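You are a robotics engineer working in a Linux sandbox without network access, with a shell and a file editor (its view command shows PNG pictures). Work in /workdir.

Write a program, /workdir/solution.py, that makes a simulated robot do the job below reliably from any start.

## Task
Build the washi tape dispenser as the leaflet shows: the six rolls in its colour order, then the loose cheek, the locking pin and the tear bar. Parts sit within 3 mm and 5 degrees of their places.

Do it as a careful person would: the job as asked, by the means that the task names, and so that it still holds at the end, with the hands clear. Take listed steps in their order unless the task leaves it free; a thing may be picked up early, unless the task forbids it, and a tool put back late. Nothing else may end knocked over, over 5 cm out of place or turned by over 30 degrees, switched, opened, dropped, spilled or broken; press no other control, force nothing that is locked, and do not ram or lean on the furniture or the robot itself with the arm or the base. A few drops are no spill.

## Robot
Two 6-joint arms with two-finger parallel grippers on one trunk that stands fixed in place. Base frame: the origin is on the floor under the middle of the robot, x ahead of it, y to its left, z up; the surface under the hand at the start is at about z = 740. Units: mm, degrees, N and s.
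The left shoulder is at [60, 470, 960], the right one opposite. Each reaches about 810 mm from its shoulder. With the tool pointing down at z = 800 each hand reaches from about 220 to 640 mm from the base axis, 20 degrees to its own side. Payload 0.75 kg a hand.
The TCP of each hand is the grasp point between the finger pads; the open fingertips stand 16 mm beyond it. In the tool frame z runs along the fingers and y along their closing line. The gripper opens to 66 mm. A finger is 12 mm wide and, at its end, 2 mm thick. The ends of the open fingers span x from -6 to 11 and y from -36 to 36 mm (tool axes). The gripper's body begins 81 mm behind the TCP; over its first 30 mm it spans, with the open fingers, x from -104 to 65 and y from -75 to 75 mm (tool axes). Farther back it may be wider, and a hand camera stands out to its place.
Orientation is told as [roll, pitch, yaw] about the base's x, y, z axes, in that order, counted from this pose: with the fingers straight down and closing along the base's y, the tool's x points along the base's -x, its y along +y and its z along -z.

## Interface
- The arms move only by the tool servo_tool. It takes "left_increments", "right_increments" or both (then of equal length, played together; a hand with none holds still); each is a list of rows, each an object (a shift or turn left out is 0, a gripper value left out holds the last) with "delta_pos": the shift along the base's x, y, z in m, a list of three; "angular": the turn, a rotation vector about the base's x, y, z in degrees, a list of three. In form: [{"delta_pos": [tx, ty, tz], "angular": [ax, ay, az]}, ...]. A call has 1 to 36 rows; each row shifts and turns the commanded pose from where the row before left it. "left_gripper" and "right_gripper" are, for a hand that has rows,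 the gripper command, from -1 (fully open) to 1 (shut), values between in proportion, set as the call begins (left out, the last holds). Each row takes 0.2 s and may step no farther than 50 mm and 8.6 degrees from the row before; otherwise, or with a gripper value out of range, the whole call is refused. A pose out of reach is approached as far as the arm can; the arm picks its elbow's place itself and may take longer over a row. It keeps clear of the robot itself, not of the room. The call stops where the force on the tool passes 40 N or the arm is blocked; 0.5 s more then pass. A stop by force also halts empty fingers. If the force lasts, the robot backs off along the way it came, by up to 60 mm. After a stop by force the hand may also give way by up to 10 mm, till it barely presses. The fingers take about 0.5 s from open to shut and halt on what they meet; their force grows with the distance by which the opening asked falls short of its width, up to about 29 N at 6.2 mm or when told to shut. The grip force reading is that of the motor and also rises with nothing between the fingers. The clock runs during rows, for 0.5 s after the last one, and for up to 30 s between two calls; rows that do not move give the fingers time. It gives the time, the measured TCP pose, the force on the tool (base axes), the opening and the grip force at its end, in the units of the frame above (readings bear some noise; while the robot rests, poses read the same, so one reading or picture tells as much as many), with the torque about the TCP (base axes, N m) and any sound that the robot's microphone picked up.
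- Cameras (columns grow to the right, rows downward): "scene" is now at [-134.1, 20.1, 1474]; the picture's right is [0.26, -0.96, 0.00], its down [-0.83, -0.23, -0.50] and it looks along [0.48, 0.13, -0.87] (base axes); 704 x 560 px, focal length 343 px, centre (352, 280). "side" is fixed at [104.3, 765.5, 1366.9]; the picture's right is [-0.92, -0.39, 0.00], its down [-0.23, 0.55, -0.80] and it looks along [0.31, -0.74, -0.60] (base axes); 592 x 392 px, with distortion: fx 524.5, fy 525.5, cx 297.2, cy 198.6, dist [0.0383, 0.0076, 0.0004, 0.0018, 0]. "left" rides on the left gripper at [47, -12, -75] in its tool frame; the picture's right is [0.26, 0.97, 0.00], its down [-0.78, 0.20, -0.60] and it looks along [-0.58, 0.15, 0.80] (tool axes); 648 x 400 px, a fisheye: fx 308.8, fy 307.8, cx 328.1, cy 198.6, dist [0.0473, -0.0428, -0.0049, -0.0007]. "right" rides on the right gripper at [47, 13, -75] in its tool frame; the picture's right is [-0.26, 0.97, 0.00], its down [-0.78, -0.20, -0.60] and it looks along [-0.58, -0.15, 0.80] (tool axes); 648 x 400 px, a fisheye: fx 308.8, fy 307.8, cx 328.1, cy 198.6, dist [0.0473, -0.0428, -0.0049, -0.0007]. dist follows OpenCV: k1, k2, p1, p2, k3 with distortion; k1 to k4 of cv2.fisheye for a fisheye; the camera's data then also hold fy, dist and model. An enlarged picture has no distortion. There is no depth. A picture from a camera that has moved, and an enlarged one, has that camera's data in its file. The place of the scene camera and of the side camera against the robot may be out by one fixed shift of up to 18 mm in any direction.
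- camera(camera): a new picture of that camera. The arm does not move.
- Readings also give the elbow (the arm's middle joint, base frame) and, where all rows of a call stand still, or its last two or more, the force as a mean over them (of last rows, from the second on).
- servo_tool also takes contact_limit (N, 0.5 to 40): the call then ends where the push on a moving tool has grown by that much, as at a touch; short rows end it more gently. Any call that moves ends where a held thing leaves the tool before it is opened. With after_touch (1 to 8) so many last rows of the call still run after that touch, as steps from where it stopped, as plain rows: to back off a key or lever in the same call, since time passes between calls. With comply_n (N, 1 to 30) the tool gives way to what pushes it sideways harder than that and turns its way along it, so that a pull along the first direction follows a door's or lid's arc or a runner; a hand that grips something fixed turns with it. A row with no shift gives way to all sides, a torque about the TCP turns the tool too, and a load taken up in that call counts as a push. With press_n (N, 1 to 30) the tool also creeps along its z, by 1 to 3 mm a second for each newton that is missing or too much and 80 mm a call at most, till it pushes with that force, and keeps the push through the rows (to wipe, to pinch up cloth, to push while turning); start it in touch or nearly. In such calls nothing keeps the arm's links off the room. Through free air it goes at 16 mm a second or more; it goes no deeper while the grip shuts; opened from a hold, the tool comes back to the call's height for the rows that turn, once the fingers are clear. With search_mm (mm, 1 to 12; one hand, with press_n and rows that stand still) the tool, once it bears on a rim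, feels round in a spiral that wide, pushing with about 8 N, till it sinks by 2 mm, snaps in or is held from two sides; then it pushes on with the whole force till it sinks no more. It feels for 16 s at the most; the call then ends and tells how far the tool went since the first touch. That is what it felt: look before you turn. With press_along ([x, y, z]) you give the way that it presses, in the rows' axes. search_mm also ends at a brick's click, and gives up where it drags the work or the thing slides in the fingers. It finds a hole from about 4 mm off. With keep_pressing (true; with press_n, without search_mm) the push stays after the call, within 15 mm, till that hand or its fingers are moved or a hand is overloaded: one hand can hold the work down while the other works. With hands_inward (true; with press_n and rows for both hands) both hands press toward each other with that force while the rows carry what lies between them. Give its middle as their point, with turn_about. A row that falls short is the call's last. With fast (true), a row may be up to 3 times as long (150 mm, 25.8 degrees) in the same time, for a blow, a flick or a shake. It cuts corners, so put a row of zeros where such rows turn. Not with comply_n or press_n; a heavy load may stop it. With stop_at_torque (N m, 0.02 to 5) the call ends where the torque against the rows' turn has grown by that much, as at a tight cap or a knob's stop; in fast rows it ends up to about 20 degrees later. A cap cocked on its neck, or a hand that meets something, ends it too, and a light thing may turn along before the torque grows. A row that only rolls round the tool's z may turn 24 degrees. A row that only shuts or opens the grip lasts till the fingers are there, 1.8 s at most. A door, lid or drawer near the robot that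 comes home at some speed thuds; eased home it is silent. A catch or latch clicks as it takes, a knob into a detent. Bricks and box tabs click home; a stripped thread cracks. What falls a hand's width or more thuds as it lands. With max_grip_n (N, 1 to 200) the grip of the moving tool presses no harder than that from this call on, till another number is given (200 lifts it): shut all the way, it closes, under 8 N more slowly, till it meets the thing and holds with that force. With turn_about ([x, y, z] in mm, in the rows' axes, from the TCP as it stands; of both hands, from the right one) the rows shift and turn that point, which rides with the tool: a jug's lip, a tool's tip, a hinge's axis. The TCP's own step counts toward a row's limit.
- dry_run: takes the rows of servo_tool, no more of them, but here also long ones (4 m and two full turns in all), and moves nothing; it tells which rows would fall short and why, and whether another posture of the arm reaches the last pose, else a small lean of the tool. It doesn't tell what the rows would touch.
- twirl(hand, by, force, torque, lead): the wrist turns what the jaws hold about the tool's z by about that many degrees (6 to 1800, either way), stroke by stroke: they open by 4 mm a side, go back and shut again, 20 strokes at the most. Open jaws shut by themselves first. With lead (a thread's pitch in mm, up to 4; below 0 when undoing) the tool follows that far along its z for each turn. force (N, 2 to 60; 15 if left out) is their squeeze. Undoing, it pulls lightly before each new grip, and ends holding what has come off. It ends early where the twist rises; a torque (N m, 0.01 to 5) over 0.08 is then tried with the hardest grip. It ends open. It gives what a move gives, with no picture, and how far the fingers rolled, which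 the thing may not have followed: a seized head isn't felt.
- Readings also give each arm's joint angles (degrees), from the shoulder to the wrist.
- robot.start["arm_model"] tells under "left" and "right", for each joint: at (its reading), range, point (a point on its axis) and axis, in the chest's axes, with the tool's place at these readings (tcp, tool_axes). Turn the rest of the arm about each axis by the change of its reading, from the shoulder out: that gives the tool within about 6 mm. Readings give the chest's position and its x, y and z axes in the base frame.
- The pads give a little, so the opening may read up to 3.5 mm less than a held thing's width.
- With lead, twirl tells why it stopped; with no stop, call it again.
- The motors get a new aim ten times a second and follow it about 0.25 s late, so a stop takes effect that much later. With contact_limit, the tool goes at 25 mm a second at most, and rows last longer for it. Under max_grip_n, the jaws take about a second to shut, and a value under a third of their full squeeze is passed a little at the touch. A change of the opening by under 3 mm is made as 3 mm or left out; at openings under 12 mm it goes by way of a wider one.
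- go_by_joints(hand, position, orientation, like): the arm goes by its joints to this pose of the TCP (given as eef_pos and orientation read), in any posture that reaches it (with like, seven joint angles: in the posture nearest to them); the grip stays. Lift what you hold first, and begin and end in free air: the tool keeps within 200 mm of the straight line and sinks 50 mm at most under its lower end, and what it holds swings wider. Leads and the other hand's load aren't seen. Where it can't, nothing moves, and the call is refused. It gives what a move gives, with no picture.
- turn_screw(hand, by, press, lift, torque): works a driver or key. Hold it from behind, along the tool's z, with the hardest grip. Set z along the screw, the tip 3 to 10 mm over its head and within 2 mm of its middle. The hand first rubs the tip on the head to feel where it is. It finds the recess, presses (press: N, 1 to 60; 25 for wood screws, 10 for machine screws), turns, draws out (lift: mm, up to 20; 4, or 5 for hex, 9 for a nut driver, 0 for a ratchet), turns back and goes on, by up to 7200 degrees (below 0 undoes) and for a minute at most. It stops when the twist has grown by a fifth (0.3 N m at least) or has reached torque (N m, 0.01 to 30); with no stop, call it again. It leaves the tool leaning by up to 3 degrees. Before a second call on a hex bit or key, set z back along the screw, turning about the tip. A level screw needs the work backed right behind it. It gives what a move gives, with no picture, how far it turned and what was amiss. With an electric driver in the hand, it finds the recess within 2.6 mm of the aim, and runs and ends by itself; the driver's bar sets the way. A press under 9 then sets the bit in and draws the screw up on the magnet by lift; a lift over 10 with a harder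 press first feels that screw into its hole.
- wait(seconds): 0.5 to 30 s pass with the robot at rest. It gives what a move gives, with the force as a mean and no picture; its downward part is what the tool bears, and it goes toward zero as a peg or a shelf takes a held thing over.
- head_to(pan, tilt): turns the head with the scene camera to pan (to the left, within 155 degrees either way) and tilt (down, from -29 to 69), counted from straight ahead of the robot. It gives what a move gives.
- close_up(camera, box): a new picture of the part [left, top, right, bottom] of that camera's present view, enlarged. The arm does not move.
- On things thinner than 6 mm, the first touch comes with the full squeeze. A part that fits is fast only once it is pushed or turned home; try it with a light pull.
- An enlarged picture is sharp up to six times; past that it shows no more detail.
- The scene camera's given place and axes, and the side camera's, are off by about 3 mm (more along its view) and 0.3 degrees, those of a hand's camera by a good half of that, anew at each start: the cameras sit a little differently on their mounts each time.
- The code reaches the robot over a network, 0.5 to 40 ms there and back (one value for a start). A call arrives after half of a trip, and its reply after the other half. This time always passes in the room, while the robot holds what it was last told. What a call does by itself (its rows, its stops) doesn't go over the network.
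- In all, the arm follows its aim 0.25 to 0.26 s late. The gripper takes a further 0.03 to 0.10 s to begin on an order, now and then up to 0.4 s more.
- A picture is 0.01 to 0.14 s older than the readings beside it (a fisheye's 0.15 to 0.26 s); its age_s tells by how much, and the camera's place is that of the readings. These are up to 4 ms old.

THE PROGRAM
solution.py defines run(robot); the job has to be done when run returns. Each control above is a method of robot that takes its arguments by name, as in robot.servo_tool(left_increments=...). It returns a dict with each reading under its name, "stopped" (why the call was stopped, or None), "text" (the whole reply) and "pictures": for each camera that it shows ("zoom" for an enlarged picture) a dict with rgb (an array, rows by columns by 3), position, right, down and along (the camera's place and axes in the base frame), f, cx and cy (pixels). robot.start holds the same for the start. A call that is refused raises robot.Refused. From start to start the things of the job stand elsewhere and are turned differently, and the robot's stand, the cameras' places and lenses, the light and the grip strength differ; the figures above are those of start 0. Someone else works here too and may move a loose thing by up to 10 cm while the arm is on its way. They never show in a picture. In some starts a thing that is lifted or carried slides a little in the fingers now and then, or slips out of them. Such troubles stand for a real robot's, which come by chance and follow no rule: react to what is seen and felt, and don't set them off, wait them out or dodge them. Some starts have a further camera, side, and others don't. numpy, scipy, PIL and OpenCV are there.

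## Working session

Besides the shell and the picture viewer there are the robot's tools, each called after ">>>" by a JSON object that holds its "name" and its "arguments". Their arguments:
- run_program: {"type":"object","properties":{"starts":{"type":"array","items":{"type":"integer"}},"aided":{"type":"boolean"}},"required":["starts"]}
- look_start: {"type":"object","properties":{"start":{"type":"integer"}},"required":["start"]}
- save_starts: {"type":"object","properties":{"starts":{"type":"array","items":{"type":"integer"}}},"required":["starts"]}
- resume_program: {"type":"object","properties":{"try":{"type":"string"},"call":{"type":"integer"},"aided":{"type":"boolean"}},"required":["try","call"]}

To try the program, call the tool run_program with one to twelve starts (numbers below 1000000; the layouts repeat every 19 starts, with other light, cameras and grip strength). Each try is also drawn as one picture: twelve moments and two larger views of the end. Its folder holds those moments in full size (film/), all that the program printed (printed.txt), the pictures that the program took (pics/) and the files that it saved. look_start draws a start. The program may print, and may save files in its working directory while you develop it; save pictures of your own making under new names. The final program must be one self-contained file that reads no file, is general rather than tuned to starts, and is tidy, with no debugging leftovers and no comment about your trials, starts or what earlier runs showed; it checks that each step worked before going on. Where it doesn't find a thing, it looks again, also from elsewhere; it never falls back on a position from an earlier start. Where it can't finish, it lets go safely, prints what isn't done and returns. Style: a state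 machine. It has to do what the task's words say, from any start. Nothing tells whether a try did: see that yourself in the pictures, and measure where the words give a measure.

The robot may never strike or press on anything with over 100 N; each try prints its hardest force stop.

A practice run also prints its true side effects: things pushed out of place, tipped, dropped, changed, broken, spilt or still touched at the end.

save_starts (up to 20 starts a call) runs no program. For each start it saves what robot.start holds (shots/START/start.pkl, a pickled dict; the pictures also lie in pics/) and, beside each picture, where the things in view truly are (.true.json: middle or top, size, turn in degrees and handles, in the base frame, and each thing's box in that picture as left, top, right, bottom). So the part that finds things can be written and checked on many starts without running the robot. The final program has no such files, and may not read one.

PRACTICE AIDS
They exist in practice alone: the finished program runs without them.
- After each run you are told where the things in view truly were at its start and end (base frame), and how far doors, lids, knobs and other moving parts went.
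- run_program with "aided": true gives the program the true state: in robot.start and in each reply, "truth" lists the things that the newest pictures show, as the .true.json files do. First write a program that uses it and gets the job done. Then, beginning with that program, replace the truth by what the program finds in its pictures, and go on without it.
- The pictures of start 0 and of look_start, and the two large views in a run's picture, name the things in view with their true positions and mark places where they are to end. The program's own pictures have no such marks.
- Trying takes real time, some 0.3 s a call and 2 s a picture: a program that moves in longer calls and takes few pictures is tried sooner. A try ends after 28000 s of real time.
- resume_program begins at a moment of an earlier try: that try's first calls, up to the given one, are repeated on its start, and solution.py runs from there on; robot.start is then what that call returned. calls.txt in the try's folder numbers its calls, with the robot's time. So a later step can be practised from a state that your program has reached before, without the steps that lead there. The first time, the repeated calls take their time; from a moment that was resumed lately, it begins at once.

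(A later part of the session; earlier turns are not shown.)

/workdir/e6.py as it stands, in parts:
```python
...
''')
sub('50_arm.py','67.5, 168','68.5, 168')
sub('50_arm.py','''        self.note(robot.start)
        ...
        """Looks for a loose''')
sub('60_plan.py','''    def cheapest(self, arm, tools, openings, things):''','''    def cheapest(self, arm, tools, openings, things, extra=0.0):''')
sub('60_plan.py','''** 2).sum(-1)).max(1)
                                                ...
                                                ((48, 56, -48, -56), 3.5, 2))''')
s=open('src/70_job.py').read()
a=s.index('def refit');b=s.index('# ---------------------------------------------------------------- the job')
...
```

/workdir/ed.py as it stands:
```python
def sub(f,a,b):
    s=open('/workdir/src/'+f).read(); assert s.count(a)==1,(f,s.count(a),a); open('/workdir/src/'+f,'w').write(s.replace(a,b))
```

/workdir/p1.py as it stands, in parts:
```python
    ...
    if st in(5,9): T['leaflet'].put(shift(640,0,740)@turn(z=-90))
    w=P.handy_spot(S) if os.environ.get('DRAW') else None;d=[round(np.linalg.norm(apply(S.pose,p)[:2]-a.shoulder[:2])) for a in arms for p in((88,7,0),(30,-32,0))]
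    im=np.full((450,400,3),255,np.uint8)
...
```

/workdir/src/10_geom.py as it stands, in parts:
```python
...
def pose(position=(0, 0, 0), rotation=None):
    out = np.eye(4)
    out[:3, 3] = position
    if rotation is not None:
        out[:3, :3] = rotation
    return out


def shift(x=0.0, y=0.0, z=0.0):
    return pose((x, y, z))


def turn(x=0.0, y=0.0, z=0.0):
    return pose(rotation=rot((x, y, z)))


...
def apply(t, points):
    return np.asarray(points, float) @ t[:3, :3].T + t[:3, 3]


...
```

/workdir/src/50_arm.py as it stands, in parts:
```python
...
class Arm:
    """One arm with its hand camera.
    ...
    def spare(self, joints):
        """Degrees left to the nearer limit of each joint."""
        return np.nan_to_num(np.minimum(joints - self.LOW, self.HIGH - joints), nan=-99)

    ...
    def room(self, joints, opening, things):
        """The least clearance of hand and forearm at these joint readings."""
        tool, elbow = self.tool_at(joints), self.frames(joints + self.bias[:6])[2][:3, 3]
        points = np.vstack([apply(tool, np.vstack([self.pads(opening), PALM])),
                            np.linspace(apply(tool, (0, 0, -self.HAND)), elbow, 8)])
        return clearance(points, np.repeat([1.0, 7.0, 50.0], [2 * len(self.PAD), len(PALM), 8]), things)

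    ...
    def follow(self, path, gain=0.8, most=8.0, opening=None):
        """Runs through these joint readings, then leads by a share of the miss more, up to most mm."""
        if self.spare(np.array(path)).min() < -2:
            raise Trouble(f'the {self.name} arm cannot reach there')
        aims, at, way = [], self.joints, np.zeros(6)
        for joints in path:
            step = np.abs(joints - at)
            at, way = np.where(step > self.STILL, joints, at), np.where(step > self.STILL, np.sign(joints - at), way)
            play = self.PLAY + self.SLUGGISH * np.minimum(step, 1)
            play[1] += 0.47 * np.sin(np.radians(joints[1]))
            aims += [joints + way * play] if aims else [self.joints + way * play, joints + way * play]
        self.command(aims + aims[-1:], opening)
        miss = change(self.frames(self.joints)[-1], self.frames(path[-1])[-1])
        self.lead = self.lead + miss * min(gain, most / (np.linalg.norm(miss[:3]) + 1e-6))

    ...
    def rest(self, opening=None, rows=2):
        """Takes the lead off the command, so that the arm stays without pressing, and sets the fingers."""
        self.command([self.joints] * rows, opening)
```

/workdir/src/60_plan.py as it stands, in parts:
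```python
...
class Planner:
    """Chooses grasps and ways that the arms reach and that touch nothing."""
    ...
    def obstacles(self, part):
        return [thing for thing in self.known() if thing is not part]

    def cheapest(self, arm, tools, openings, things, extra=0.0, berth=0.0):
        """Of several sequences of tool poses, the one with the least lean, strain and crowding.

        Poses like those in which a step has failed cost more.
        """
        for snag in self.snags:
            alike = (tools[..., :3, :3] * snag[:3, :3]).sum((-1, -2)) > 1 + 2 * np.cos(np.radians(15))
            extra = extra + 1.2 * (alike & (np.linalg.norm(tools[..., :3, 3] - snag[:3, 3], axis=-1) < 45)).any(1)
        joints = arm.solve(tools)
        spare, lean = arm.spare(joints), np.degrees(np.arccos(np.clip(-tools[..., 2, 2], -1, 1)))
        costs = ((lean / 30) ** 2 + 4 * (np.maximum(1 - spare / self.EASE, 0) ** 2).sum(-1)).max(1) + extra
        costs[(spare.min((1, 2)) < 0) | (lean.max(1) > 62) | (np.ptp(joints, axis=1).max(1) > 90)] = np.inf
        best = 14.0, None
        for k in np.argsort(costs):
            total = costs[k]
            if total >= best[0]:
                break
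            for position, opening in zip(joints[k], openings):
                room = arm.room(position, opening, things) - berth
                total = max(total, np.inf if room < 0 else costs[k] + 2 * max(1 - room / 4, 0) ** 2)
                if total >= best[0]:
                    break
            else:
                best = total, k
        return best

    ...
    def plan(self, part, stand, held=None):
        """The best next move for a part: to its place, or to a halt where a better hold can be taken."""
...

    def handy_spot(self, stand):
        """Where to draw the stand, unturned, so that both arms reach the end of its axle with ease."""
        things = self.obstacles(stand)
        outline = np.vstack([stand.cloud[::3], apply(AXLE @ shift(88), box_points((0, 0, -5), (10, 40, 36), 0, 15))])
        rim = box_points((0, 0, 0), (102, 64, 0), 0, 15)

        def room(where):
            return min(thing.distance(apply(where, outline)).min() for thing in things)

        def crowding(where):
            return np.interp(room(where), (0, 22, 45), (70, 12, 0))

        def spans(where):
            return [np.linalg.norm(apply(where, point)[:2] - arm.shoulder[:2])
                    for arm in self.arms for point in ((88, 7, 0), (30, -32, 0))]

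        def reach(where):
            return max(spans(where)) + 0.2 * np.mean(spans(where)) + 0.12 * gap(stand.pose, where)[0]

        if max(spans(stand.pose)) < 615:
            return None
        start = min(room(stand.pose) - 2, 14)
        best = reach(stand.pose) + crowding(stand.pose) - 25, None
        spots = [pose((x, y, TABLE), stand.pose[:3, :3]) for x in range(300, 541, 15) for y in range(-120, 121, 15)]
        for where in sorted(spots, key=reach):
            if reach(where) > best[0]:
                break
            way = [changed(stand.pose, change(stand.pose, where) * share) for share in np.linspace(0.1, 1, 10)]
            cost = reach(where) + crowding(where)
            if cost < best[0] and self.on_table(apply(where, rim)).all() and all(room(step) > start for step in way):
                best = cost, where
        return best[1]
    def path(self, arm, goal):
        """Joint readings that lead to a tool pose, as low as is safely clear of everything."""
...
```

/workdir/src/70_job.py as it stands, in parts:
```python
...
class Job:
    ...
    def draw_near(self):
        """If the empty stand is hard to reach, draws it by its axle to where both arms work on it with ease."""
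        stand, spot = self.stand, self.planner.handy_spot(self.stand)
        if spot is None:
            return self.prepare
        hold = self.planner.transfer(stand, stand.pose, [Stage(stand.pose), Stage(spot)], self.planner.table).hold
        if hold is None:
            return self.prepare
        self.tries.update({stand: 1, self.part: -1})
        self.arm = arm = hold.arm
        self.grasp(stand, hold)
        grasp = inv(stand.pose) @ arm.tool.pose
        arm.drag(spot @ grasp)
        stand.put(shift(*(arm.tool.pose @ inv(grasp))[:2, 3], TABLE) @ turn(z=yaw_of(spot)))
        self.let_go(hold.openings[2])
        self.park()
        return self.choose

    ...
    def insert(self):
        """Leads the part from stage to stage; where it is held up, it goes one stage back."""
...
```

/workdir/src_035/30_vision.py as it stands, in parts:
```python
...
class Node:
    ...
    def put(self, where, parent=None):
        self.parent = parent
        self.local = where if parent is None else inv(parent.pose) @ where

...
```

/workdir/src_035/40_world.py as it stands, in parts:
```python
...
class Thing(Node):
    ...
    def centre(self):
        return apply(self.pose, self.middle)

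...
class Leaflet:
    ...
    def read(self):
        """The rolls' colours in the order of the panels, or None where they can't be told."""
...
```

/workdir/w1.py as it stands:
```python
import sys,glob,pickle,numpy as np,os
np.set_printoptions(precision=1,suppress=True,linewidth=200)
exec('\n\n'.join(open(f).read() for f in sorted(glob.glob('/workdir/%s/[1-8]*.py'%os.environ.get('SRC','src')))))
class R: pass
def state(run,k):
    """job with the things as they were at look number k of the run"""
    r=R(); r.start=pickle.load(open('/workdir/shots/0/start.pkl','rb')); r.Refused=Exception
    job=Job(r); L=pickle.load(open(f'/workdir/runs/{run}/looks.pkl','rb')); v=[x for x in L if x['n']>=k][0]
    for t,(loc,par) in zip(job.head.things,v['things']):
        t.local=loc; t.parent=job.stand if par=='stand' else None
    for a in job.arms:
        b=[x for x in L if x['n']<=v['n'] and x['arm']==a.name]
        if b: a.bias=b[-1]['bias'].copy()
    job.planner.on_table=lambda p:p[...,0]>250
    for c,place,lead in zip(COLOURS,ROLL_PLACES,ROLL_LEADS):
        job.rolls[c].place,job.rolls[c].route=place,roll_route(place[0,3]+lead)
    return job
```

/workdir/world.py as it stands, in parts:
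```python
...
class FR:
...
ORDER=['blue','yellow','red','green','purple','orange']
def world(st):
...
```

```bash
cd /workdir && python3 - <<'EOF'
from ed import sub
sub('50_arm.py', '''        if self.spare(np.array(path)).min() < -2:
''', '''        if (self.spare(np.array(path)) < np.minimum(self.spare(self.joints) - 1, -2)).any():
''')
sub('60_plan.py', '''        if max(spans(stand.pose)) < 615:
            return None
        start = min(room(stand.pose) - 2, 14)
        best = reach(stand.pose) + crowding(stand.pose) - 25, None
''', '''        span, start = max(spans(stand.pose)), min(room(stand.pose) - 2, 14)
        if span < 615:
            return None
        best = reach(stand.pose) + crowding(stand.pose) - np.interp(span, (615, 670), (25, 12)), None
''')
sub('60_plan.py', '''        costs = ((lean / 30) ** 2 + 4 * (np.maximum(1 - spare / self.EASE, 0) ** 2).sum(-1)).max(1) + extra
''', '''        strain = 4 * (np.maximum(1 - spare / self.EASE, 0) ** 2).sum(-1)
        strain += 7 * np.maximum(1 - spare[..., 2] / 12, 0) ** 2  # a nearly straight arm is hard to steer
        costs = ((lean / 30) ** 2 + strain).max(1) + extra
''')
EOF
python3 build.py; cp p1_new.txt p1_now.txt; (DRAW=1 timeout 550 python3 p1.py > p1_new.txt; diff <(sed 's/ [0-9]*s$//' p1_new.txt) <(sed 's/ [0-9]*s$//' p1_now.txt)); cat > /tmp/a.py <<'EOF'
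exec(open('/workdir/w1.py').read())
job=state('037_start168',67); p=job.rest[0]; pl=job.planner.plan(p,job.stand); print(p.pose[:3],pl.cost,pl.hold.arm.name,pl.anchor.name,pl.route[-1].where[:3,3])
EOF
python3 /tmp/a.py; n=$(awk '{print $4}' runs/035_start168/calls.txt | uniq -c | awk '{s+=$1; if($1==12 && $2=="close_up") print s}' | tail -1); echo $n; python3 hp.py 035_start168 $((n-11)) $n 250
```

```text
2135 lines
3,4c3,4
<  2  465   60   -81 | r4.1 l3.9 l3.9 r1.9 l3.9 r1.5 r3.8 l2.7 l0.0 35.0 left 0.7
<  3  375   15   -48 | r1.3 l4.7r0.8 l4.8r0.8 r1.0 l5.1r0.8 r2.2 r1.5 l2.2 l0.0 38.0 left 0.4
---
>  2  496   44   -81 | r5.3 l7.6l2.4 l8.2l2.8 r2.2 l7.7r2.5 r1.8 r3.8 l6.9 l0.2 686 616 626 630
>  3  387  -21   -48 | r1.3 r1.3 lT8.1r0.7 r0.9 r5.2 r2.1 r1.5 r6.6 l0.2 676 625 551 518
7c7
<  6  396   57   -44 | r1.8 l4.3l1.0 l4.3l1.0 r1.4 l4.5 r1.2 r1.7 l1.4 l0.0 619 567 620 588
---
>  6  396   57   -44 | r1.8 l4.3l1.0 l4.3l1.0 r1.4 l4.3 r1.2 r1.7 l1.4 l0.0 619 567 620 588
9c9
<  8  375  -15    10 | r4.0 l1.5 l1.6 r2.3 l1.6 r2.3 r1.4 l1.1 l2.9 116.0 left 0.3
---
>  8  375  -15    10 | r4.0 l1.5 l1.6 r2.3 l1.6 r2.3 r1.4 l1.1 l2.8 116.0 left 0.3
13c13
< 12  330  -45    94 | r2.2 l0.9 l0.8 r1.3 l0.8 r1.3 r4.0 l0.4 l0.4 105.0 right 0.3
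---
> 12  330  -45    94 | r2.2 l0.9 l0.8 r1.3 l0.8 r1.3 r3.7 l0.4 l0.4 105.0 right 0.3
15c15
< 14  465   15   -19 | r4.0 r2.9 r4.9 r3.5 r3.1 r3.0 r8.2 l8.8 l1.0 55.0 left 0.9
---
> 14  465   15   -19 | r4.0 r2.9 r4.9 r3.5 r3.1 r3.0 r8.2 l8.1 l1.0 55.0 left 0.9
17c17
< 16  360  -45    63 | r4.4r1.1 l0.9 l0.7 r2.8 l0.7 r2.8 rT11.4l0.8 l0.4 l6.8 169.0 right 1.6
---
> 16  360  -45    63 | r4.4r1.1 l0.9 l0.7 r2.8 l0.7 r2.8 rT11.4l0.8 l0.4 l5.1 169.0 right 1.6
[[   0.1    1.    -0.   528. ]
 [  -1.     0.1   -0.  -261.2]
 [  -0.     0.     1.   784. ]] 11.876148369106247 right stand [42.   7.  56.3]
730
```

View /workdir/pics/a.png

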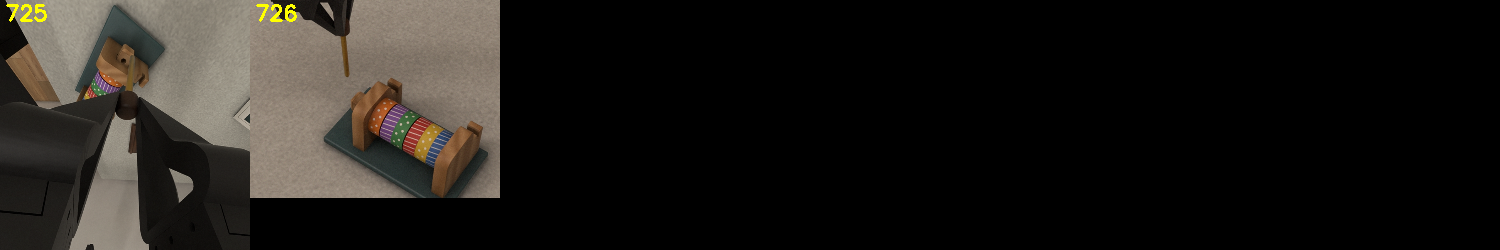

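```bash
cd /workdir && python3 - <<'EOF'
from ed import sub
sub('60_plan.py', '''    def handy_spot(self, stand):
        """Where to draw the stand, unturned, so that both arms reach the end of its axle with ease."""
        things = self.obstacles(stand)
''', '''    def handy_spot(self, stand, bar):
        """Where to draw the stand, unturned, so that both arms reach the end of its axle with ease.

        The bar can't change hands by way of the table, so its arm needs reach to spare at the slots.
        """
        things, shoulders = self.obstacles(stand), np.array([arm.shoulder[:2] for arm in self.arms])
        bar_arms = [np.linalg.norm(shoulders - bar.centre[:2], axis=1).argmin()] if bar.located else []
''')
sub('60_plan.py', '''            return [np.linalg.norm(apply(where, point)[:2] - arm.shoulder[:2])
                    for arm in self.arms for point in ((88, 7, 0), (30, -32, 0))]
''', '''            points = apply(where, [(88, 7, 0), (30, -32, 0), (-60, -32, 0)])[:, :2]
            far = np.linalg.norm(points - shoulders[:, None], axis=2)
            return [*far[:, :2].ravel(), *far[bar_arms, 1:].min(1) + 40]
''')
sub('70_job.py', "self.planner.handy_spot(self.stand)", "self.planner.handy_spot(self.stand, self.rest[-1])")
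s=open('p1.py').read().replace("P.handy_spot(S)","P.handy_spot(S,T['bar'])"); open('p1.py','w').write(s)
EOF
python3 build.py; cp p1_new.txt p1_now.txt; (DRAW=1 timeout 550 python3 p1.py > p1_new.txt; diff <(sed 's/ [0-9]*s$//' p1_new.txt) <(sed 's/ [0-9]*s$//' p1_now.txt))
cat > /tmp/c.py <<'EOF'
import sys; sys.path.insert(0,'/workdir')
from world import *
rng=np.random.default_rng(0)
for l in open('/workdir/p1_new.txt'):
    st,x,y,yaw=map(int,l.split()[:4]); T=world(st);r=FR(st);arms=[Arm(r,'left'),Arm(r,'right')];P=Planner(arms,lambda:list(T.values()),lambda p:p[...,0]>250);S=T['stand']
    if st in(5,9): T['leaflet'].put(shift(640,0,740)@turn(z=-90))
    for n in ORDER+['cheek','pin']: T[n].put(S.pose@T[n].place,S)
    out=[]
    for d in ((0,0,0),(10,-15,0),(10,-15,10),(10,-15,-10),(20,-30,0)):
        S.put(shift(x+d[0],y+d[1],740)@turn(z=yaw+d[2])); out.append(P.plan(T['bar'],S).cost)
    if max(out)>4: print(st,np.round(out,1),flush=True)
EOF
python3 /tmp/c.py
```

```text
2140 lines
11c11
< 10  330  -30    94 | r2.9 l0.7 l0.6 r1.5 l0.6 r1.5 r3.1 l0.4 l0.2 143.0 left 0.7
---
> 10  330  -45    94 | r2.2 l0.9 l0.7 r1.3 l0.6 r1.3 r1.7 l0.4 l0.4 148.0 left 0.7
13,14c13,14
< 12  330  -30    94 | r2.9 l0.7 l0.7 r1.5 l0.8 r1.5 rT9.3l0.0 l0.4 l0.2 99.0 right 0.3
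< 13  375  -15   145 | r1.2 l1.0 l0.7 r0.7 l0.6 r0.7 r1.0 l0.6 l0.6 102.0 left 0.9
---
> 12  330  -45    94 | r2.2 l0.9 l0.8 r1.3 l0.8 r1.3 r4.0 l0.4 l0.4 105.0 right 0.3
> 13  375  -45   145 | r1.1 l1.3 l1.2 r0.6 l0.7 r0.6 r0.3 l0.6 l0.6 112.0 left 0.9
17,19c17,19
< 16  360  -15    63 | r4.7l1.2 l0.7 l0.6 r4.2l0.6 l0.6 r5.7 rT14.3l0.1 l0.4 l1.9 169.0 right 1.6
< 17  345  -30    82 | r6.4r1.1 l0.9 l1.9 r4.3 l0.8 l2.8 rT10.1l0.1 l0.4 l0.6 90.0 left 0.2
< 18  345  -15   109 | r2.0 l0.7 l0.6 r1.4 l0.6 r1.3 r4.2 l0.4 l0.2 66.0 right 0.2
---
> 16  360  -45    63 | r4.4r1.1 l0.9 l0.7 r2.8 l0.7 r2.8 rT11.4l0.8 l0.4 l6.8 169.0 right 1.6
> 17  345  -45    82 | rT10.5l1.2 l1.1 l1.9 r3.7 l0.8 l2.8 rT10.1l0.2 l0.4 l1.5 104.0 left 0.2
> 18  345  -45   109 | r1.4 l1.1 l0.9 r1.1 l0.6 r1.0 r1.9 l0.4 l0.3 77.0 right 0.2
8 [ 2.9 12.1  inf  2.5  inf]
16 [1.9 4.6 2.  inf inf]
```

```bash
cd /workdir && ls && wc -l src/* && diff -r src src_035 | head -150
```

```text
a.txt
b.txt
base_pin.pkl
base_t.pkl
base_t.txt
build.py
c1.py
c2.py
c3.py
c4.py
c5.py
c6.py
c7.py
cal.py
collect.py
dims.json
e1.py
e2.py
e3.py
e4.py
e5.py
e6.py
ed.py
ex.py
exp.py
f1.py
f2.py
f3.py
fin.py
hp.py
kin.py
lay.py
leaflets.json
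lg.sh
load.py
m6.npy
m6.py
m7.py
m8.npy
m8.py
mont.py
mv.py
mv2.py
mv3.py
mvd.py
ov.py
p1.py
p1_new.txt
p1_nodraw.txt
p1_now.txt
p2.py
p3.py
p3a.txt
p3b.txt
p4.py
pal.pkl
pal.py
pal2.py
pics
plot.py
q1.py
q2.py
q3.py
q4.py
r1.py
r10.py
r11.py
r2.py
r3.py
r4.py
r5.py
r6.py
r7.py
r8.py
r9.py
rl.py
runs
s1.py
s2.py
s3.py
shots
solution.py
solution_025.py
solution_035.py
src
src_020
src_022
src_023
src_025
src_027
src_028
src_035
start0
t.py
t1.py
t1.txt
t2.py
t2.txt
t3.py
v1_pin.pkl
v2_pin.pkl
v2_t.pkl
views1.pkl
views2.pkl
vm.py
w1.py
world.py
    78 src/10_geom.py
    90 src/20_mesh.py
    26 src/25_palette.py
    97 src/27_parts.py
   297 src/30_vision.py
   272 src/40_world.py
   280 src/50_arm.py
   392 src/60_plan.py
   464 src/70_job.py
   141 src/90_dev.py
  2137 total
diff -r src/10_geom.py src_035/10_geom.py
78a79,83
> def swing(a, b):
>     """The smallest rotation that takes direction a to direction b."""
>     return rot(unit(np.cross(a, b)) * angle(a, b))
> 
> 
diff -r src/27_parts.py src_035/27_parts.py
94,95c94,95
<     """The robot's own plate, which reaches over the near edge of the table. The hands keep a berth from it."""
<     return Kind(Mesh(cuboid((300, 1100, 20), BLACK, (0, 0, 0))), [((0, 0, 0), (154, 550, 10), 0)], GREY, [shift()])
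---
>     """The robot's own plate, which reaches over the near edge of the table."""
>     return Kind(Mesh(cuboid((300, 1100, 20), BLACK, (0, 0, 0))), [((0, 0, 0), (150, 550, 10), 0)], GREY, [shift()])
diff -r src/50_arm.py src_035/50_arm.py
53c53,54
<         self.bias, self.spread, self.shut = np.zeros(15), self.UNKNOWN.copy(), False
---
>         self.bias = np.zeros(15)
>         self.spread = self.UNKNOWN.copy()
188c189
<         rows, grip, before = [], {}, self.tool.local
---
>         rows, before = [], self.tool.local
194,195c195
<         if opening is not None:
<             self.shut, grip[self.name + '_gripper'] = opening == 0, float(np.clip(1 - opening / 33, -1, 1))
---
>         grip = {} if opening is None else {self.name + '_gripper': float(np.clip(1 - opening / 33, -1, 1))}
213c213
<         if (self.spare(np.array(path)) < np.minimum(self.spare(self.joints) - 1, -2)).any():
---
>         if self.spare(np.array(path)).min() < -2:
diff -r src/60_plan.py src_035/60_plan.py
67,69c67,69
< ROLL = Handling(holds_at((3, 0, 0), 'y', range(-40, 41, 10), ((180, 0), (0, 0.4)), 10, (54, 43, 54))
<                 + holds_at((5.5, 0, 0), 'y', range(-40, 41, 10), ((180, 0), (0, 0.4)), 10, (54, 43, 54), 0.5)
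<                 + holds_at((3, 0, 0), 'y', (50, 58), ((180, 0), (0, 0)), 5, (54, 43, 54), 1),
---
> ROLL = Handling(holds_at((3, 0, 0), 'y', range(-40, 41, 10), ((180, 0), (0, 0.4)), 10, (62, 43, 54))
>                 + holds_at((5.5, 0, 0), 'y', range(-40, 41, 10), ((180, 0), (0, 0.4)), 10, (62, 43, 54), 0.5)
>                 + holds_at((3, 0, 0), 'y', (50, 58), ((180, 0), (0, 0)), 5, (62, 43, 54), 1),
181,183c181
<         strain = 4 * (np.maximum(1 - spare / self.EASE, 0) ** 2).sum(-1)
<         strain += 7 * np.maximum(1 - spare[..., 2] / 12, 0) ** 2  # a nearly straight arm is hard to steer
<         costs = ((lean / 30) ** 2 + strain).max(1) + extra
---
>         costs = ((lean / 30) ** 2 + 4 * (np.maximum(1 - spare / self.EASE, 0) ** 2).sum(-1)).max(1) + extra
319,325c317,319
<     def handy_spot(self, stand, bar):
<         """Where to draw the stand, unturned, so that both arms reach the end of its axle with ease.
< 
<         The bar can't change hands by way of the table, so its arm needs reach to spare at the slots.
<         """
<         things, shoulders = self.obstacles(stand), np.array([arm.shoulder[:2] for arm in self.arms])
<         bar_arms = [np.linalg.norm(shoulders - bar.centre[:2], axis=1).argmin()] if bar.located else []
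---
>     def handy_spot(self, stand):
>         """Where to draw the stand, unturned, so that both arms reach the end of its axle with ease."""
>         things = self.obstacles(stand)
336,338c330,331
<             points = apply(where, [(88, 7, 0), (30, -32, 0), (-60, -32, 0)])[:, :2]
<             far = np.linalg.norm(points - shoulders[:, None], axis=2)
<             return [*far[:, :2].ravel(), *far[bar_arms, 1:].min(1) + 40]
---
>             return [np.linalg.norm(apply(where, point)[:2] - arm.shoulder[:2])
>                     for arm in self.arms for point in ((88, 7, 0), (30, -32, 0))]
343,344c336
<         span, start = max(spans(stand.pose)), min(room(stand.pose) - 2, 14)
<         if span < 615:
---
>         if max(spans(stand.pose)) < 615:
346c338,339
<         best = reach(stand.pose) + crowding(stand.pose) - np.interp(span, (615, 670), (25, 12)), None
---
>         start = min(room(stand.pose) - 2, 14)
>         best = reach(stand.pose) + crowding(stand.pose) - 25, None
diff -r src/70_job.py src_035/70_job.py
204c204
<         stand, spot = self.stand, self.planner.handy_spot(self.stand, self.rest[-1])
---
>         stand, spot = self.stand, self.planner.handy_spot(self.stand)
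279c279
<             self.let_go(max(arm.opening + 10, 40) if arm.shut else None)
---
>             self.let_go(max(arm.opening + 10, 40))
454c454
<         """Opens the fingers, if an opening is given, and draws them back along themselves."""
---
>         """Opens the fingers and draws them back along themselves."""
```

```bash
cd /workdir && cat src/60_plan.py
```

```text
# ---------------------------------------------------------------- grasps and ways

@dataclass
class Stage:
    """A pose that a carried part passes, how far it may be off across and along its way, and the steps to it.

    always: even a part that is nearly home goes by way of it.
    """
    where: np.ndarray
    across: float = 3.0
    along: float = 3.0
    stride: float = 6.0
    always: bool = False


@dataclass(eq=False)
class Hold:
    """A way to hold a part.

    grasp: the tool's pose in the part's frame. openings: on the table, in the grip and at the stand.
    """
    cost: float
    grasp: np.ndarray
    openings: tuple
    arm: Arm = None

    def opening_for(self, part):
        return self.openings[0 if part.parent is None else 2]


@dataclass
class Handling:
    """How a sort of part is taken and set.

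    flips and spins: turns that leave it alike; a flip swaps its ends. lift: what frees it from its
    seat. keys: the points that must line up as it goes in. axes: those that must be true in the end.
    play: how far it can lie off in its seat on the stand. halts: how it may be set down on the table,
    the best first. grabs: further holds, which only serve to shift it when it has fallen.
    berth: the more room that the fingers leave as they set it.
    """
    holds: list
    flips: list
    spins: list
    lift: float
    keys: list
    axes: list
    play: list = None
    halts: list = ()
    grabs: list = ()
    berth: float = 0.0


def holds_at(point, axis, leans, yaws, depth, openings, cost=0.0):
    """Holds that lean about the closing line, with the fingertips so far beyond the point."""
    tool = DOWN @ shift(-1.5, 0, depth - 15.5)
    return [Hold(cost + extra, pose(point) @ turn(**{axis: lean}) @ turn(z=yaw) @ tool, openings)
            for lean in leans for yaw, extra in yaws]


def grabs_at(point, closing, leans, depth, openings):
    """Holds for a part that lies flat; their closing line is turned about x by the angle closing."""
    return [replace(hold, grasp=pose(point) @ turn(x=closing) @ hold.grasp)
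            for hold in holds_at((0, 0, 0), 'y', leans, ((0, 0), (180, 0)), depth, openings, 2)]


SLANTS = np.arange(54, 127, 18)
ROLL = Handling(holds_at((3, 0, 0), 'y', range(-40, 41, 10), ((180, 0), (0, 0.4)), 10, (54, 43, 54))
                + holds_at((5.5, 0, 0), 'y', range(-40, 41, 10), ((180, 0), (0, 0.4)), 10, (54, 43, 54), 0.5)
                + holds_at((3, 0, 0), 'y', (50, 58), ((180, 0), (0, 0)), 5, (54, 43, 54), 1),
                [shift(), turn(z=180)], [turn(x=a) for a in range(0, 360, 8)], 12, [(-7.5, 0, 0), (7.5, 0, 0)], [0],
                [2, 0.1, 0.1, 0, 0.7, 0.7], [shift(z=22.2), shift(z=7.5) @ turn(y=-90)],
                grabs_at((0, 18.8, 0), 0, (78, 90, 102), 2, (26, 7, 20))
                + holds_at((0, 0, 18.8), 'y', (0,), ((90, 0), (-90, 0)), 9, (36, 14.5, 30), 2))
CHEEK = Handling(holds_at((0, -39, -3), 'x', range(-56, 57, 8), ((-90, 0), (90, 1.5)), 11, (50, 15.5, 28))
                 + holds_at((0, 19, 14), 'x', range(-56, 57, 8), ((90, 0.5), (-90, 1.5)), 11, (50, 15.5, 28))
                 + holds_at((0, -15, 20), 'x', range(24, 57, 8), ((-90, 1), (90, 2)), 9, (50, 15.5, 28))
                 + holds_at((3, 1.5, 11), 'y', (45, 55), ((180, 0), (0, 0)), 5, (66, 56.5, 66), 3)
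                 + holds_at((-3, 1.5, 11), 'y', (-45, -55), ((180, 0), (0, 0)), 5, (66, 56.5, 66), 3),
                 [shift()], [shift()], 8, [(-8, 9, 9), (-8, -9, -9), (8, 0, 0), (0, -30, -44)], [0, 2],
                 [2, 0.2, 0.1, 0.2, 0.3, 0.7], cheek_kind().lies,
                 grabs_at((0, 1.5, 11), 0, np.r_[SLANTS, -SLANTS], 2, (66, 56.5, 66))
                 + grabs_at((0, 19.8, 0), 0, (90, -90), -1, (30, 20, 28))
                 + grabs_at((0, 0, 18.8), 90, (90, -90), -1, (28, 18, 26))
                 + grabs_at((0, 0, -26.8), 90, (90, -90), -1, (44, 34, 42))
                 + holds_at((0, -41, -20), 'x', (72, 90, 108), ((90, 0), (-90, 0)), 9, (40, 15.5, 28), 2), 1.5)
# Holds in which the hand's camera doesn't see the pin's tip or an end of the bar cost more.
PIN = Handling([hold for leans, depth, cost in (((-14, -22), 5, 0), ((0, -30), 5, 0.6), ((14, 28, 42, -42), 5, 2),
                                                ((48, 56, -48, -56), 3.5, 2))
                for hold in holds_at((0, 0, 84), 'y', leans, ((0, 0),), depth, (44, 14, 30), cost)],
               [shift()], [turn(z=a) for a in range(0, 360, 10)], 30, [(0, 0, 0), (0, 0, 40)], [],
               [1, 1, 0.1, 1, 1, 0], [shift(-46, 0, 3) @ turn(y=86.2)],
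               grabs_at((0, 0, 84), 0, SLANTS, 3, (28, 14, 26)) + grabs_at((0, 0, 62), 0, SLANTS, 2.5, (18, 5.5, 18)))
BAR = Handling([hold for x, cost in ((-24, 0), (0, 2.5), (20, 3)) for hold in
                holds_at((x, 0, 26), 'y', range(-40, 41, 10), ((0, 0),), 8, (40, 3.6, 14), cost)],
               [shift(), turn(z=180)], [shift()], 14, [(-60, 0, 6), (60, 0, 6), (0, 0, 26)], [0],
               [2, 0.3, 0.1, 0.5, 0.1, 0.2])
STAND = Handling([replace(hold, grasp=AXLE @ turn(x=a) @ hold.grasp) for a in range(-30, 31, 15) for hold in
                  holds_at((-3, 0, 0), 'y', range(-30, 41, 10), ((180, 0), (0, 0.2)), 10, (56, 26.7, 56))],
                 [shift()], [shift()], 0, [], [])


def roll_route(x):
    """Over the tenon and along the axle, to this place on it."""
    stages = [Stage(AXLE @ shift(88, 0, 46)), Stage(AXLE @ shift(84), 2.0, stride=12),
              Stage(AXLE @ shift(47), 1.5, stride=8)]
    if x < 15:
        stages.append(Stage(AXLE @ shift(x + 10, 0, -0.4), 1.8, stride=8))
    return stages + [Stage(AXLE @ shift(x, 0, -0.8), 1.8, 1.1)]


# Rolls that follow push the earlier ones inward rather than outward, so the last ones are set a little short.
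ROLL_LEADS = (-0.3, -0.3, 0, 0.3, 0.8, 1.0)
CHEEK_ROUTE = [Stage(AXLE @ shift(100, 0, 30)), Stage(AXLE @ shift(83, 0, 0.7), 1.2),
               Stage(AXLE @ shift(68, 0, 0.3), 1.8), Stage(AXLE @ shift(50, 0, 0.3), 1.8),
               Stage(AXLE @ shift(42, 0, 0.3), 2.2, 1.8)]
PIN_ROUTE = [Stage(PIN_PLACE @ shift(26, 0, 80)), Stage(PIN_PLACE @ shift(1.5, 0, 64), 1.6),
             Stage(PIN_PLACE @ shift(0.3, 0, 57), 1.1, 1.5), Stage(PIN_PLACE @ shift(z=44), 2.0),
             Stage(PIN_PLACE @ shift(z=22), 2.8, 4.0), Stage(PIN_PLACE @ shift(z=2), 3.5, 6.0)]
BAR_ROUTE = [Stage(BAR_PLACE @ shift(0, -8, 50)), Stage(BAR_PLACE @ shift(z=24), 1.6, stride=9),
             Stage(BAR_PLACE @ shift(z=16), 1.2, 1.5), Stage(BAR_PLACE @ shift(z=8), 1.5, 2.0, always=True),
             Stage(BAR_PLACE @ shift(z=1), 2.2, 5.0)]


def route_down(where):
    """Straight down till the part rests."""
    return [Stage(shift(z=30) @ where, 9, 9), Stage(shift(z=-1) @ where, 9, 9)]


def route_from(where, route):
    """What is left of a route for a part that is some way in already."""
    end = route[-1].where
    left = [stage for stage in route[1:-1] if stage.always or gap(stage.where, end)[0] < gap(where, end)[0] - 4]
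    return [Stage(pose(where[:3, 3]))] + left + route[-1:]


class Part(Thing):
    """A thing that the hands take, with its place on the stand and the route there."""

    def __init__(self, name, kind, handling, place=None, route=None):
        super().__init__(name, kind)
        self.handling, self.place, self.route = handling, place, route


@dataclass(eq=False)
class Plan:
    """How a part is held, the turn of its frame that goes with it, and its route in the anchor's frame."""
    cost: float
    hold: Hold = None
    relabel: np.ndarray = None
    route: list = None
    anchor: Node = None

    def __lt__(self, other):
        return self.cost < other.cost


class Planner:
    """Chooses grasps and ways that the arms reach and that touch nothing."""

    LOOK = (70, 30)
    EASE = np.array([10, 8, 33, 15, 12, 20])

    def __init__(self, arms, known, on_table):
        self.arms, self.known, self.on_table = arms, known, on_table
        self.table = Node('table', shift())
        self.snags = []

    def obstacles(self, part):
        return [thing for thing in self.known() if thing is not part]

    def cheapest(self, arm, tools, openings, things, extra=0.0, berth=0.0):
        """Of several sequences of tool poses, the one with the least lean, strain and crowding.

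        Poses like those in which a step has failed cost more.
        """
        for snag in self.snags:
            alike = (tools[..., :3, :3] * snag[:3, :3]).sum((-1, -2)) > 1 + 2 * np.cos(np.radians(15))
            extra = extra + 1.2 * (alike & (np.linalg.norm(tools[..., :3, 3] - snag[:3, 3], axis=-1) < 45)).any(1)
        joints = arm.solve(tools)
        spare, lean = arm.spare(joints), np.degrees(np.arccos(np.clip(-tools[..., 2, 2], -1, 1)))
        strain = 4 * (np.maximum(1 - spare / self.EASE, 0) ** 2).sum(-1)
        strain += 7 * np.maximum(1 - spare[..., 2] / 12, 0) ** 2  # a nearly straight arm is hard to steer
        costs = ((lean / 30) ** 2 + strain).max(1) + extra
        costs[(spare.min((1, 2)) < 0) | (lean.max(1) > 62) | (np.ptp(joints, axis=1).max(1) > 90)] = np.inf
        best = 14.0, None
        for k in np.argsort(costs):
            total = costs[k]
            if total >= best[0]:
                break
            for position, opening in zip(joints[k], openings):
                room = arm.room(position, opening, things) - berth
                total = max(total, np.inf if room < 0 else costs[k] + 2 * max(1 - room / 4, 0) ** 2)
                if total >= best[0]:
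                    break
            else:
                best = total, k
        return best

    def taking(self, part, where, holds, like=None):
        """For each hold that works on the part lying there: its cost, and the turn of the part's frame for it.

        like gives for each hold a pose that the part's frame has to be turned like.
        """
        handling, things, out = part.handling, self.obstacles(part), {}
        every = np.array([flip @ spin for flip in handling.flips for spin in handling.spins])
        backs = np.array([shift(z=-back) for back in (0, *self.LOOK)])
        for hold in holds:
            turns = every[[((where @ every) * like[hold])[:, :3, :3].sum((1, 2)).argmax()]] if like else every
            tools = (where @ turns @ hold.grasp)[:, None] @ backs
            cost, k = self.cheapest(hold.arm, tools, [hold.opening_for(part)] * 3, things)
            if k is not None:
                out[hold] = cost, turns[k]
        return out

    def putting(self, part, route, anchor, holds):
        """For each hold that works along the route: its cost, and the route with the part turned to suit."""
        handling, things, out = part.handling, self.obstacles(part), {}
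        turns = np.array(handling.spins if len(handling.spins) > 1 else handling.flips)
        stages = anchor.pose @ np.array([stage.where for stage in route[::-1]])
        for hold in holds:
            _, shut, loose = hold.openings
            tools = stages @ (turns @ hold.grasp)[:, None]
            seen = 1 if anchor is self.table else hold.arm.in_view(tools, apply(anchor.pose, anchor.cloud[::7])).min(1)
            tools = np.concatenate([tools[:, :1], tools[:, :1] @ shift(z=-45), tools], axis=1)
            blind = 5 * np.maximum(1 - seen / 0.13, 0) ** 2
            cost, k = self.cheapest(hold.arm, tools, [loose] * 2 + [shut] * len(route), things, blind, handling.berth)
            if k is not None:
                out[hold] = cost, [replace(stage, where=stage.where @ turns[k]) for stage in route]
        return out

    @staticmethod
    def joined(takes, puts, anchor):
        plans = [Plan(hold.cost + takes[hold][0] + puts[hold][0], hold, takes[hold][1], puts[hold][1], anchor)
                 for hold in takes if hold in puts]
        return min(plans, default=Plan(np.inf))

    def either_arm(self, holds):
        return [replace(hold, arm=arm) for arm in self.arms for hold in holds]

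    def transfer(self, part, where, route, anchor):
        """The best plan to take the part from there along the route."""
        takes = self.taking(part, where, self.either_arm(part.handling.holds))
        return self.joined(takes, self.putting(part, route, anchor, takes), anchor)

    def nudge(self, part, local, stand):
        """The best plan to lead a part on from where it lies on the stand, without turning it."""
        puts = self.putting(part, route_from(local, part.route), stand, self.either_arm(part.handling.holds))
        like = {hold: stand.pose @ route[0].where for hold, (_, route) in puts.items()}
        return self.joined(self.taking(part, stand.pose @ local, puts, like), puts, stand)

    def free_spots(self, part, rounds=1):
        """Bare places to set a part down; in each round two that both arms reach, and one near each arm."""
        spots = np.array([(x, y, TABLE + 15) for x in range(260, 601, 20) for y in range(-360, 361, 20)], float)
        room = np.min([thing.distance(spots) for thing in self.obstacles(part)], axis=0) - part.radius
        ring = np.insert(circle(part.radius + 35, 8), 2, -15, axis=1)
        bare = (room > 12) & self.on_table(spots[:, None] + ring).all(1)
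        spots, crowding = spots[bare], 2 * np.maximum(50 - room[bare], 0)
        far = np.array([np.linalg.norm(spots[:, :2] - arm.shoulder[:2], axis=1) for arm in self.arms])
        out = []
        for score in (far.max(0), far.max(0), *(np.abs(far - 450) + 0.3 * far[::-1])) * rounds:
            taken = [np.linalg.norm(spots - spot, axis=1) < 35 for spot in out]
            if len(spots):
                out.append(spots[np.argmin(score + crowding + 1000 * np.any(taken, axis=0))])
        return [shift(x, y, TABLE) for x, y, _ in out]

    def halting(self, part, holds, puts, halts, rounds):
        """For each hold that can set the part down where one of the puts can follow: the whole cost and the route."""
        out, yaws = {}, range(0, int(part.kind.period), 30)
        for halt, spot, yaw in itertools.product(halts, self.free_spots(part, rounds), yaws):
            there = spot @ turn(z=yaw) @ halt
            onward = 7 + self.joined(self.taking(part, there, puts), puts, None).cost
            hopeful = [hold for hold in holds if onward < out.get(hold, (np.inf,))[0]]
            for hold, (cost, route) in self.putting(part, route_down(there), self.table, hopeful).items():
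                if onward + cost < out.get(hold, (np.inf,))[0]:
                    out[hold] = onward + cost, route
        return out

    def plan(self, part, stand, held=None):
        """The best next move for a part: to its place, or to a halt where a better hold can be taken."""
        if part.parent is stand:
            return self.nudge(part, part.local, stand)
        holds, halts = self.either_arm(part.handling.holds), part.handling.halts
        takes = {held: (0.0, shift())} if held else self.taking(part, part.pose, holds)
        best = self.joined(takes, self.putting(part, part.route, stand, takes), stand)
        if part.handling is ROLL and best.cost > 3:
            x = min(part.place[0, 3] + 28, 29)
            first = self.joined(takes, self.putting(part, roll_route(x), stand, takes), stand)
            second = self.nudge(part, AXLE @ shift(x, 0, -1.7), stand)
            best = min(best, replace(first, cost=2 + first.cost + second.cost))
        if not halts or best.cost <= 8:
            return best

        def few(found, count):
            return dict(sorted(found.items(), key=lambda item: item[0].cost + item[1][0])[:count])

        def by_halt(count, halts, rounds):
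            downs = self.halting(part, few(takes, count), few(puts, count), halts, rounds)
            return self.joined(takes, downs, self.table)

        puts = self.putting(part, part.route, stand, holds)
        best = min(best, by_halt(12, halts[:1], 1))
        if best.cost > 13:
            takes.update({} if held else self.taking(part, part.pose, self.either_arm(part.handling.grabs)))
            best = min(best, by_halt(30, halts, 3))
        if best.hold is None and takes:
            puts = self.halting(part, holds, few(puts, 30), halts[:1], 2)
            best = by_halt(None, halts, 2)
        return best

    def setting_down(self, part, held):
        """The best plan to set a held part on the table as it hangs."""
        hanging = shift(*-part.centre[:2], -held.arm.underside()) @ part.pose
        takes = {held: (0.0, shift())}
        routes = [route_down(spot @ turn(z=yaw) @ hanging)
                  for spot in self.free_spots(part) for yaw in range(0, 360, 45)]
        return min((self.joined(takes, self.putting(part, route, self.table, takes), self.table) for route in routes),
                   default=Plan(np.inf))

    def handy_spot(self, stand, bar):
        """Where to draw the stand, unturned, so that both arms reach the end of its axle with ease.

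        The bar can't change hands by way of the table, so its arm needs reach to spare at the slots.
        """
        things, shoulders = self.obstacles(stand), np.array([arm.shoulder[:2] for arm in self.arms])
        bar_arms = [np.linalg.norm(shoulders - bar.centre[:2], axis=1).argmin()] if bar.located else []
        outline = np.vstack([stand.cloud[::3], apply(AXLE @ shift(88), box_points((0, 0, -5), (10, 40, 36), 0, 15))])
        rim = box_points((0, 0, 0), (102, 64, 0), 0, 15)

        def room(where):
            return min(thing.distance(apply(where, outline)).min() for thing in things)

        def crowding(where):
            return np.interp(room(where), (0, 22, 45), (70, 12, 0))

        def spans(where):
            points = apply(where, [(88, 7, 0), (30, -32, 0), (-60, -32, 0)])[:, :2]
            far = np.linalg.norm(points - shoulders[:, None], axis=2)
            return [*far[:, :2].ravel(), *far[bar_arms, 1:].min(1) + 40]

        def reach(where):
            return max(spans(where)) + 0.2 * np.mean(spans(where)) + 0.12 * gap(stand.pose, where)[0]

        span, start = max(spans(stand.pose)), min(room(stand.pose) - 2, 14)
        if span < 615:
            return None
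        best = reach(stand.pose) + crowding(stand.pose) - np.interp(span, (615, 670), (25, 12)), None
        spots = [pose((x, y, TABLE), stand.pose[:3, :3]) for x in range(300, 541, 15) for y in range(-120, 121, 15)]
        for where in sorted(spots, key=reach):
            if reach(where) > best[0]:
                break
            way = [changed(stand.pose, change(stand.pose, where) * share) for share in np.linspace(0.1, 1, 10)]
            cost = reach(where) + crowding(where)
            if cost < best[0] and self.on_table(apply(where, rim)).all() and all(room(step) > start for step in way):
                best = cost, where
        return best[1]

    def path(self, arm, goal):
        """Joint readings that lead to a tool pose, as low as is safely clear of everything."""
        ends, things = np.array([arm.tool.pose, goal]), self.obstacles(arm.held)
        inward = np.array([unit((arm.shoulder - end[:3, 3]) * (1, 1, 0)) for end in ends])

        def room(joints):
            least = arm.room(joints, arm.opening, things)
            if arm.held:
                carried = apply(arm.tool_at(joints) @ arm.grip.local @ arm.held.local, arm.held.cloud)
                least = min(least, clearance(carried, 0.0, things))
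            return least

        def clear(joints, margin):
            """Near the ends, the way needs no more room than they have themselves."""
            away = np.linalg.norm(ends[:, :3, 3] - arm.tool_at(joints)[:3, 3], axis=1)
            return room(joints) > min(margin, *(rooms - 1.5 + margin / 80 * away))

        if not arm.reaches(goal):
            raise Trouble(f'the {arm.name} arm cannot reach there')
        first, last = arm.joints, arm.solve(goal)
        rooms = np.array([room(first), room(last)])
        detours = sorted(itertools.product(range(0, 331, 30), (0, 50, 130)), key=lambda pair: pair[0] + 2 * pair[1])
        for margin, (rise, pull) in itertools.product((20, 11, 4), detours):
            vias = ends.copy()
            vias[:, 2, 3] = np.maximum(ends[:, 2, 3], ends[:, 2, 3].min() + rise)
            vias[:, :3, 3] += pull * inward
            corners = np.vstack([first, arm.solve(vias), last])
            if arm.spare(corners[1:3]).min() < -2:
                continue
            path = [first]
            for a, b in zip(corners, corners[1:]):
                count = int(np.ceil(np.linalg.norm((b - a) / (2.2, 2.2, 3, 5, 4, 6)) - 0.01))
                path += [a + (b - a) * k / count for k in range(1, count + 1)]
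            if all(clear(joints, margin) for joints in path):
                return path[1:] or [last]
        raise Trouble(f'the {arm.name} arm has no free way')
```

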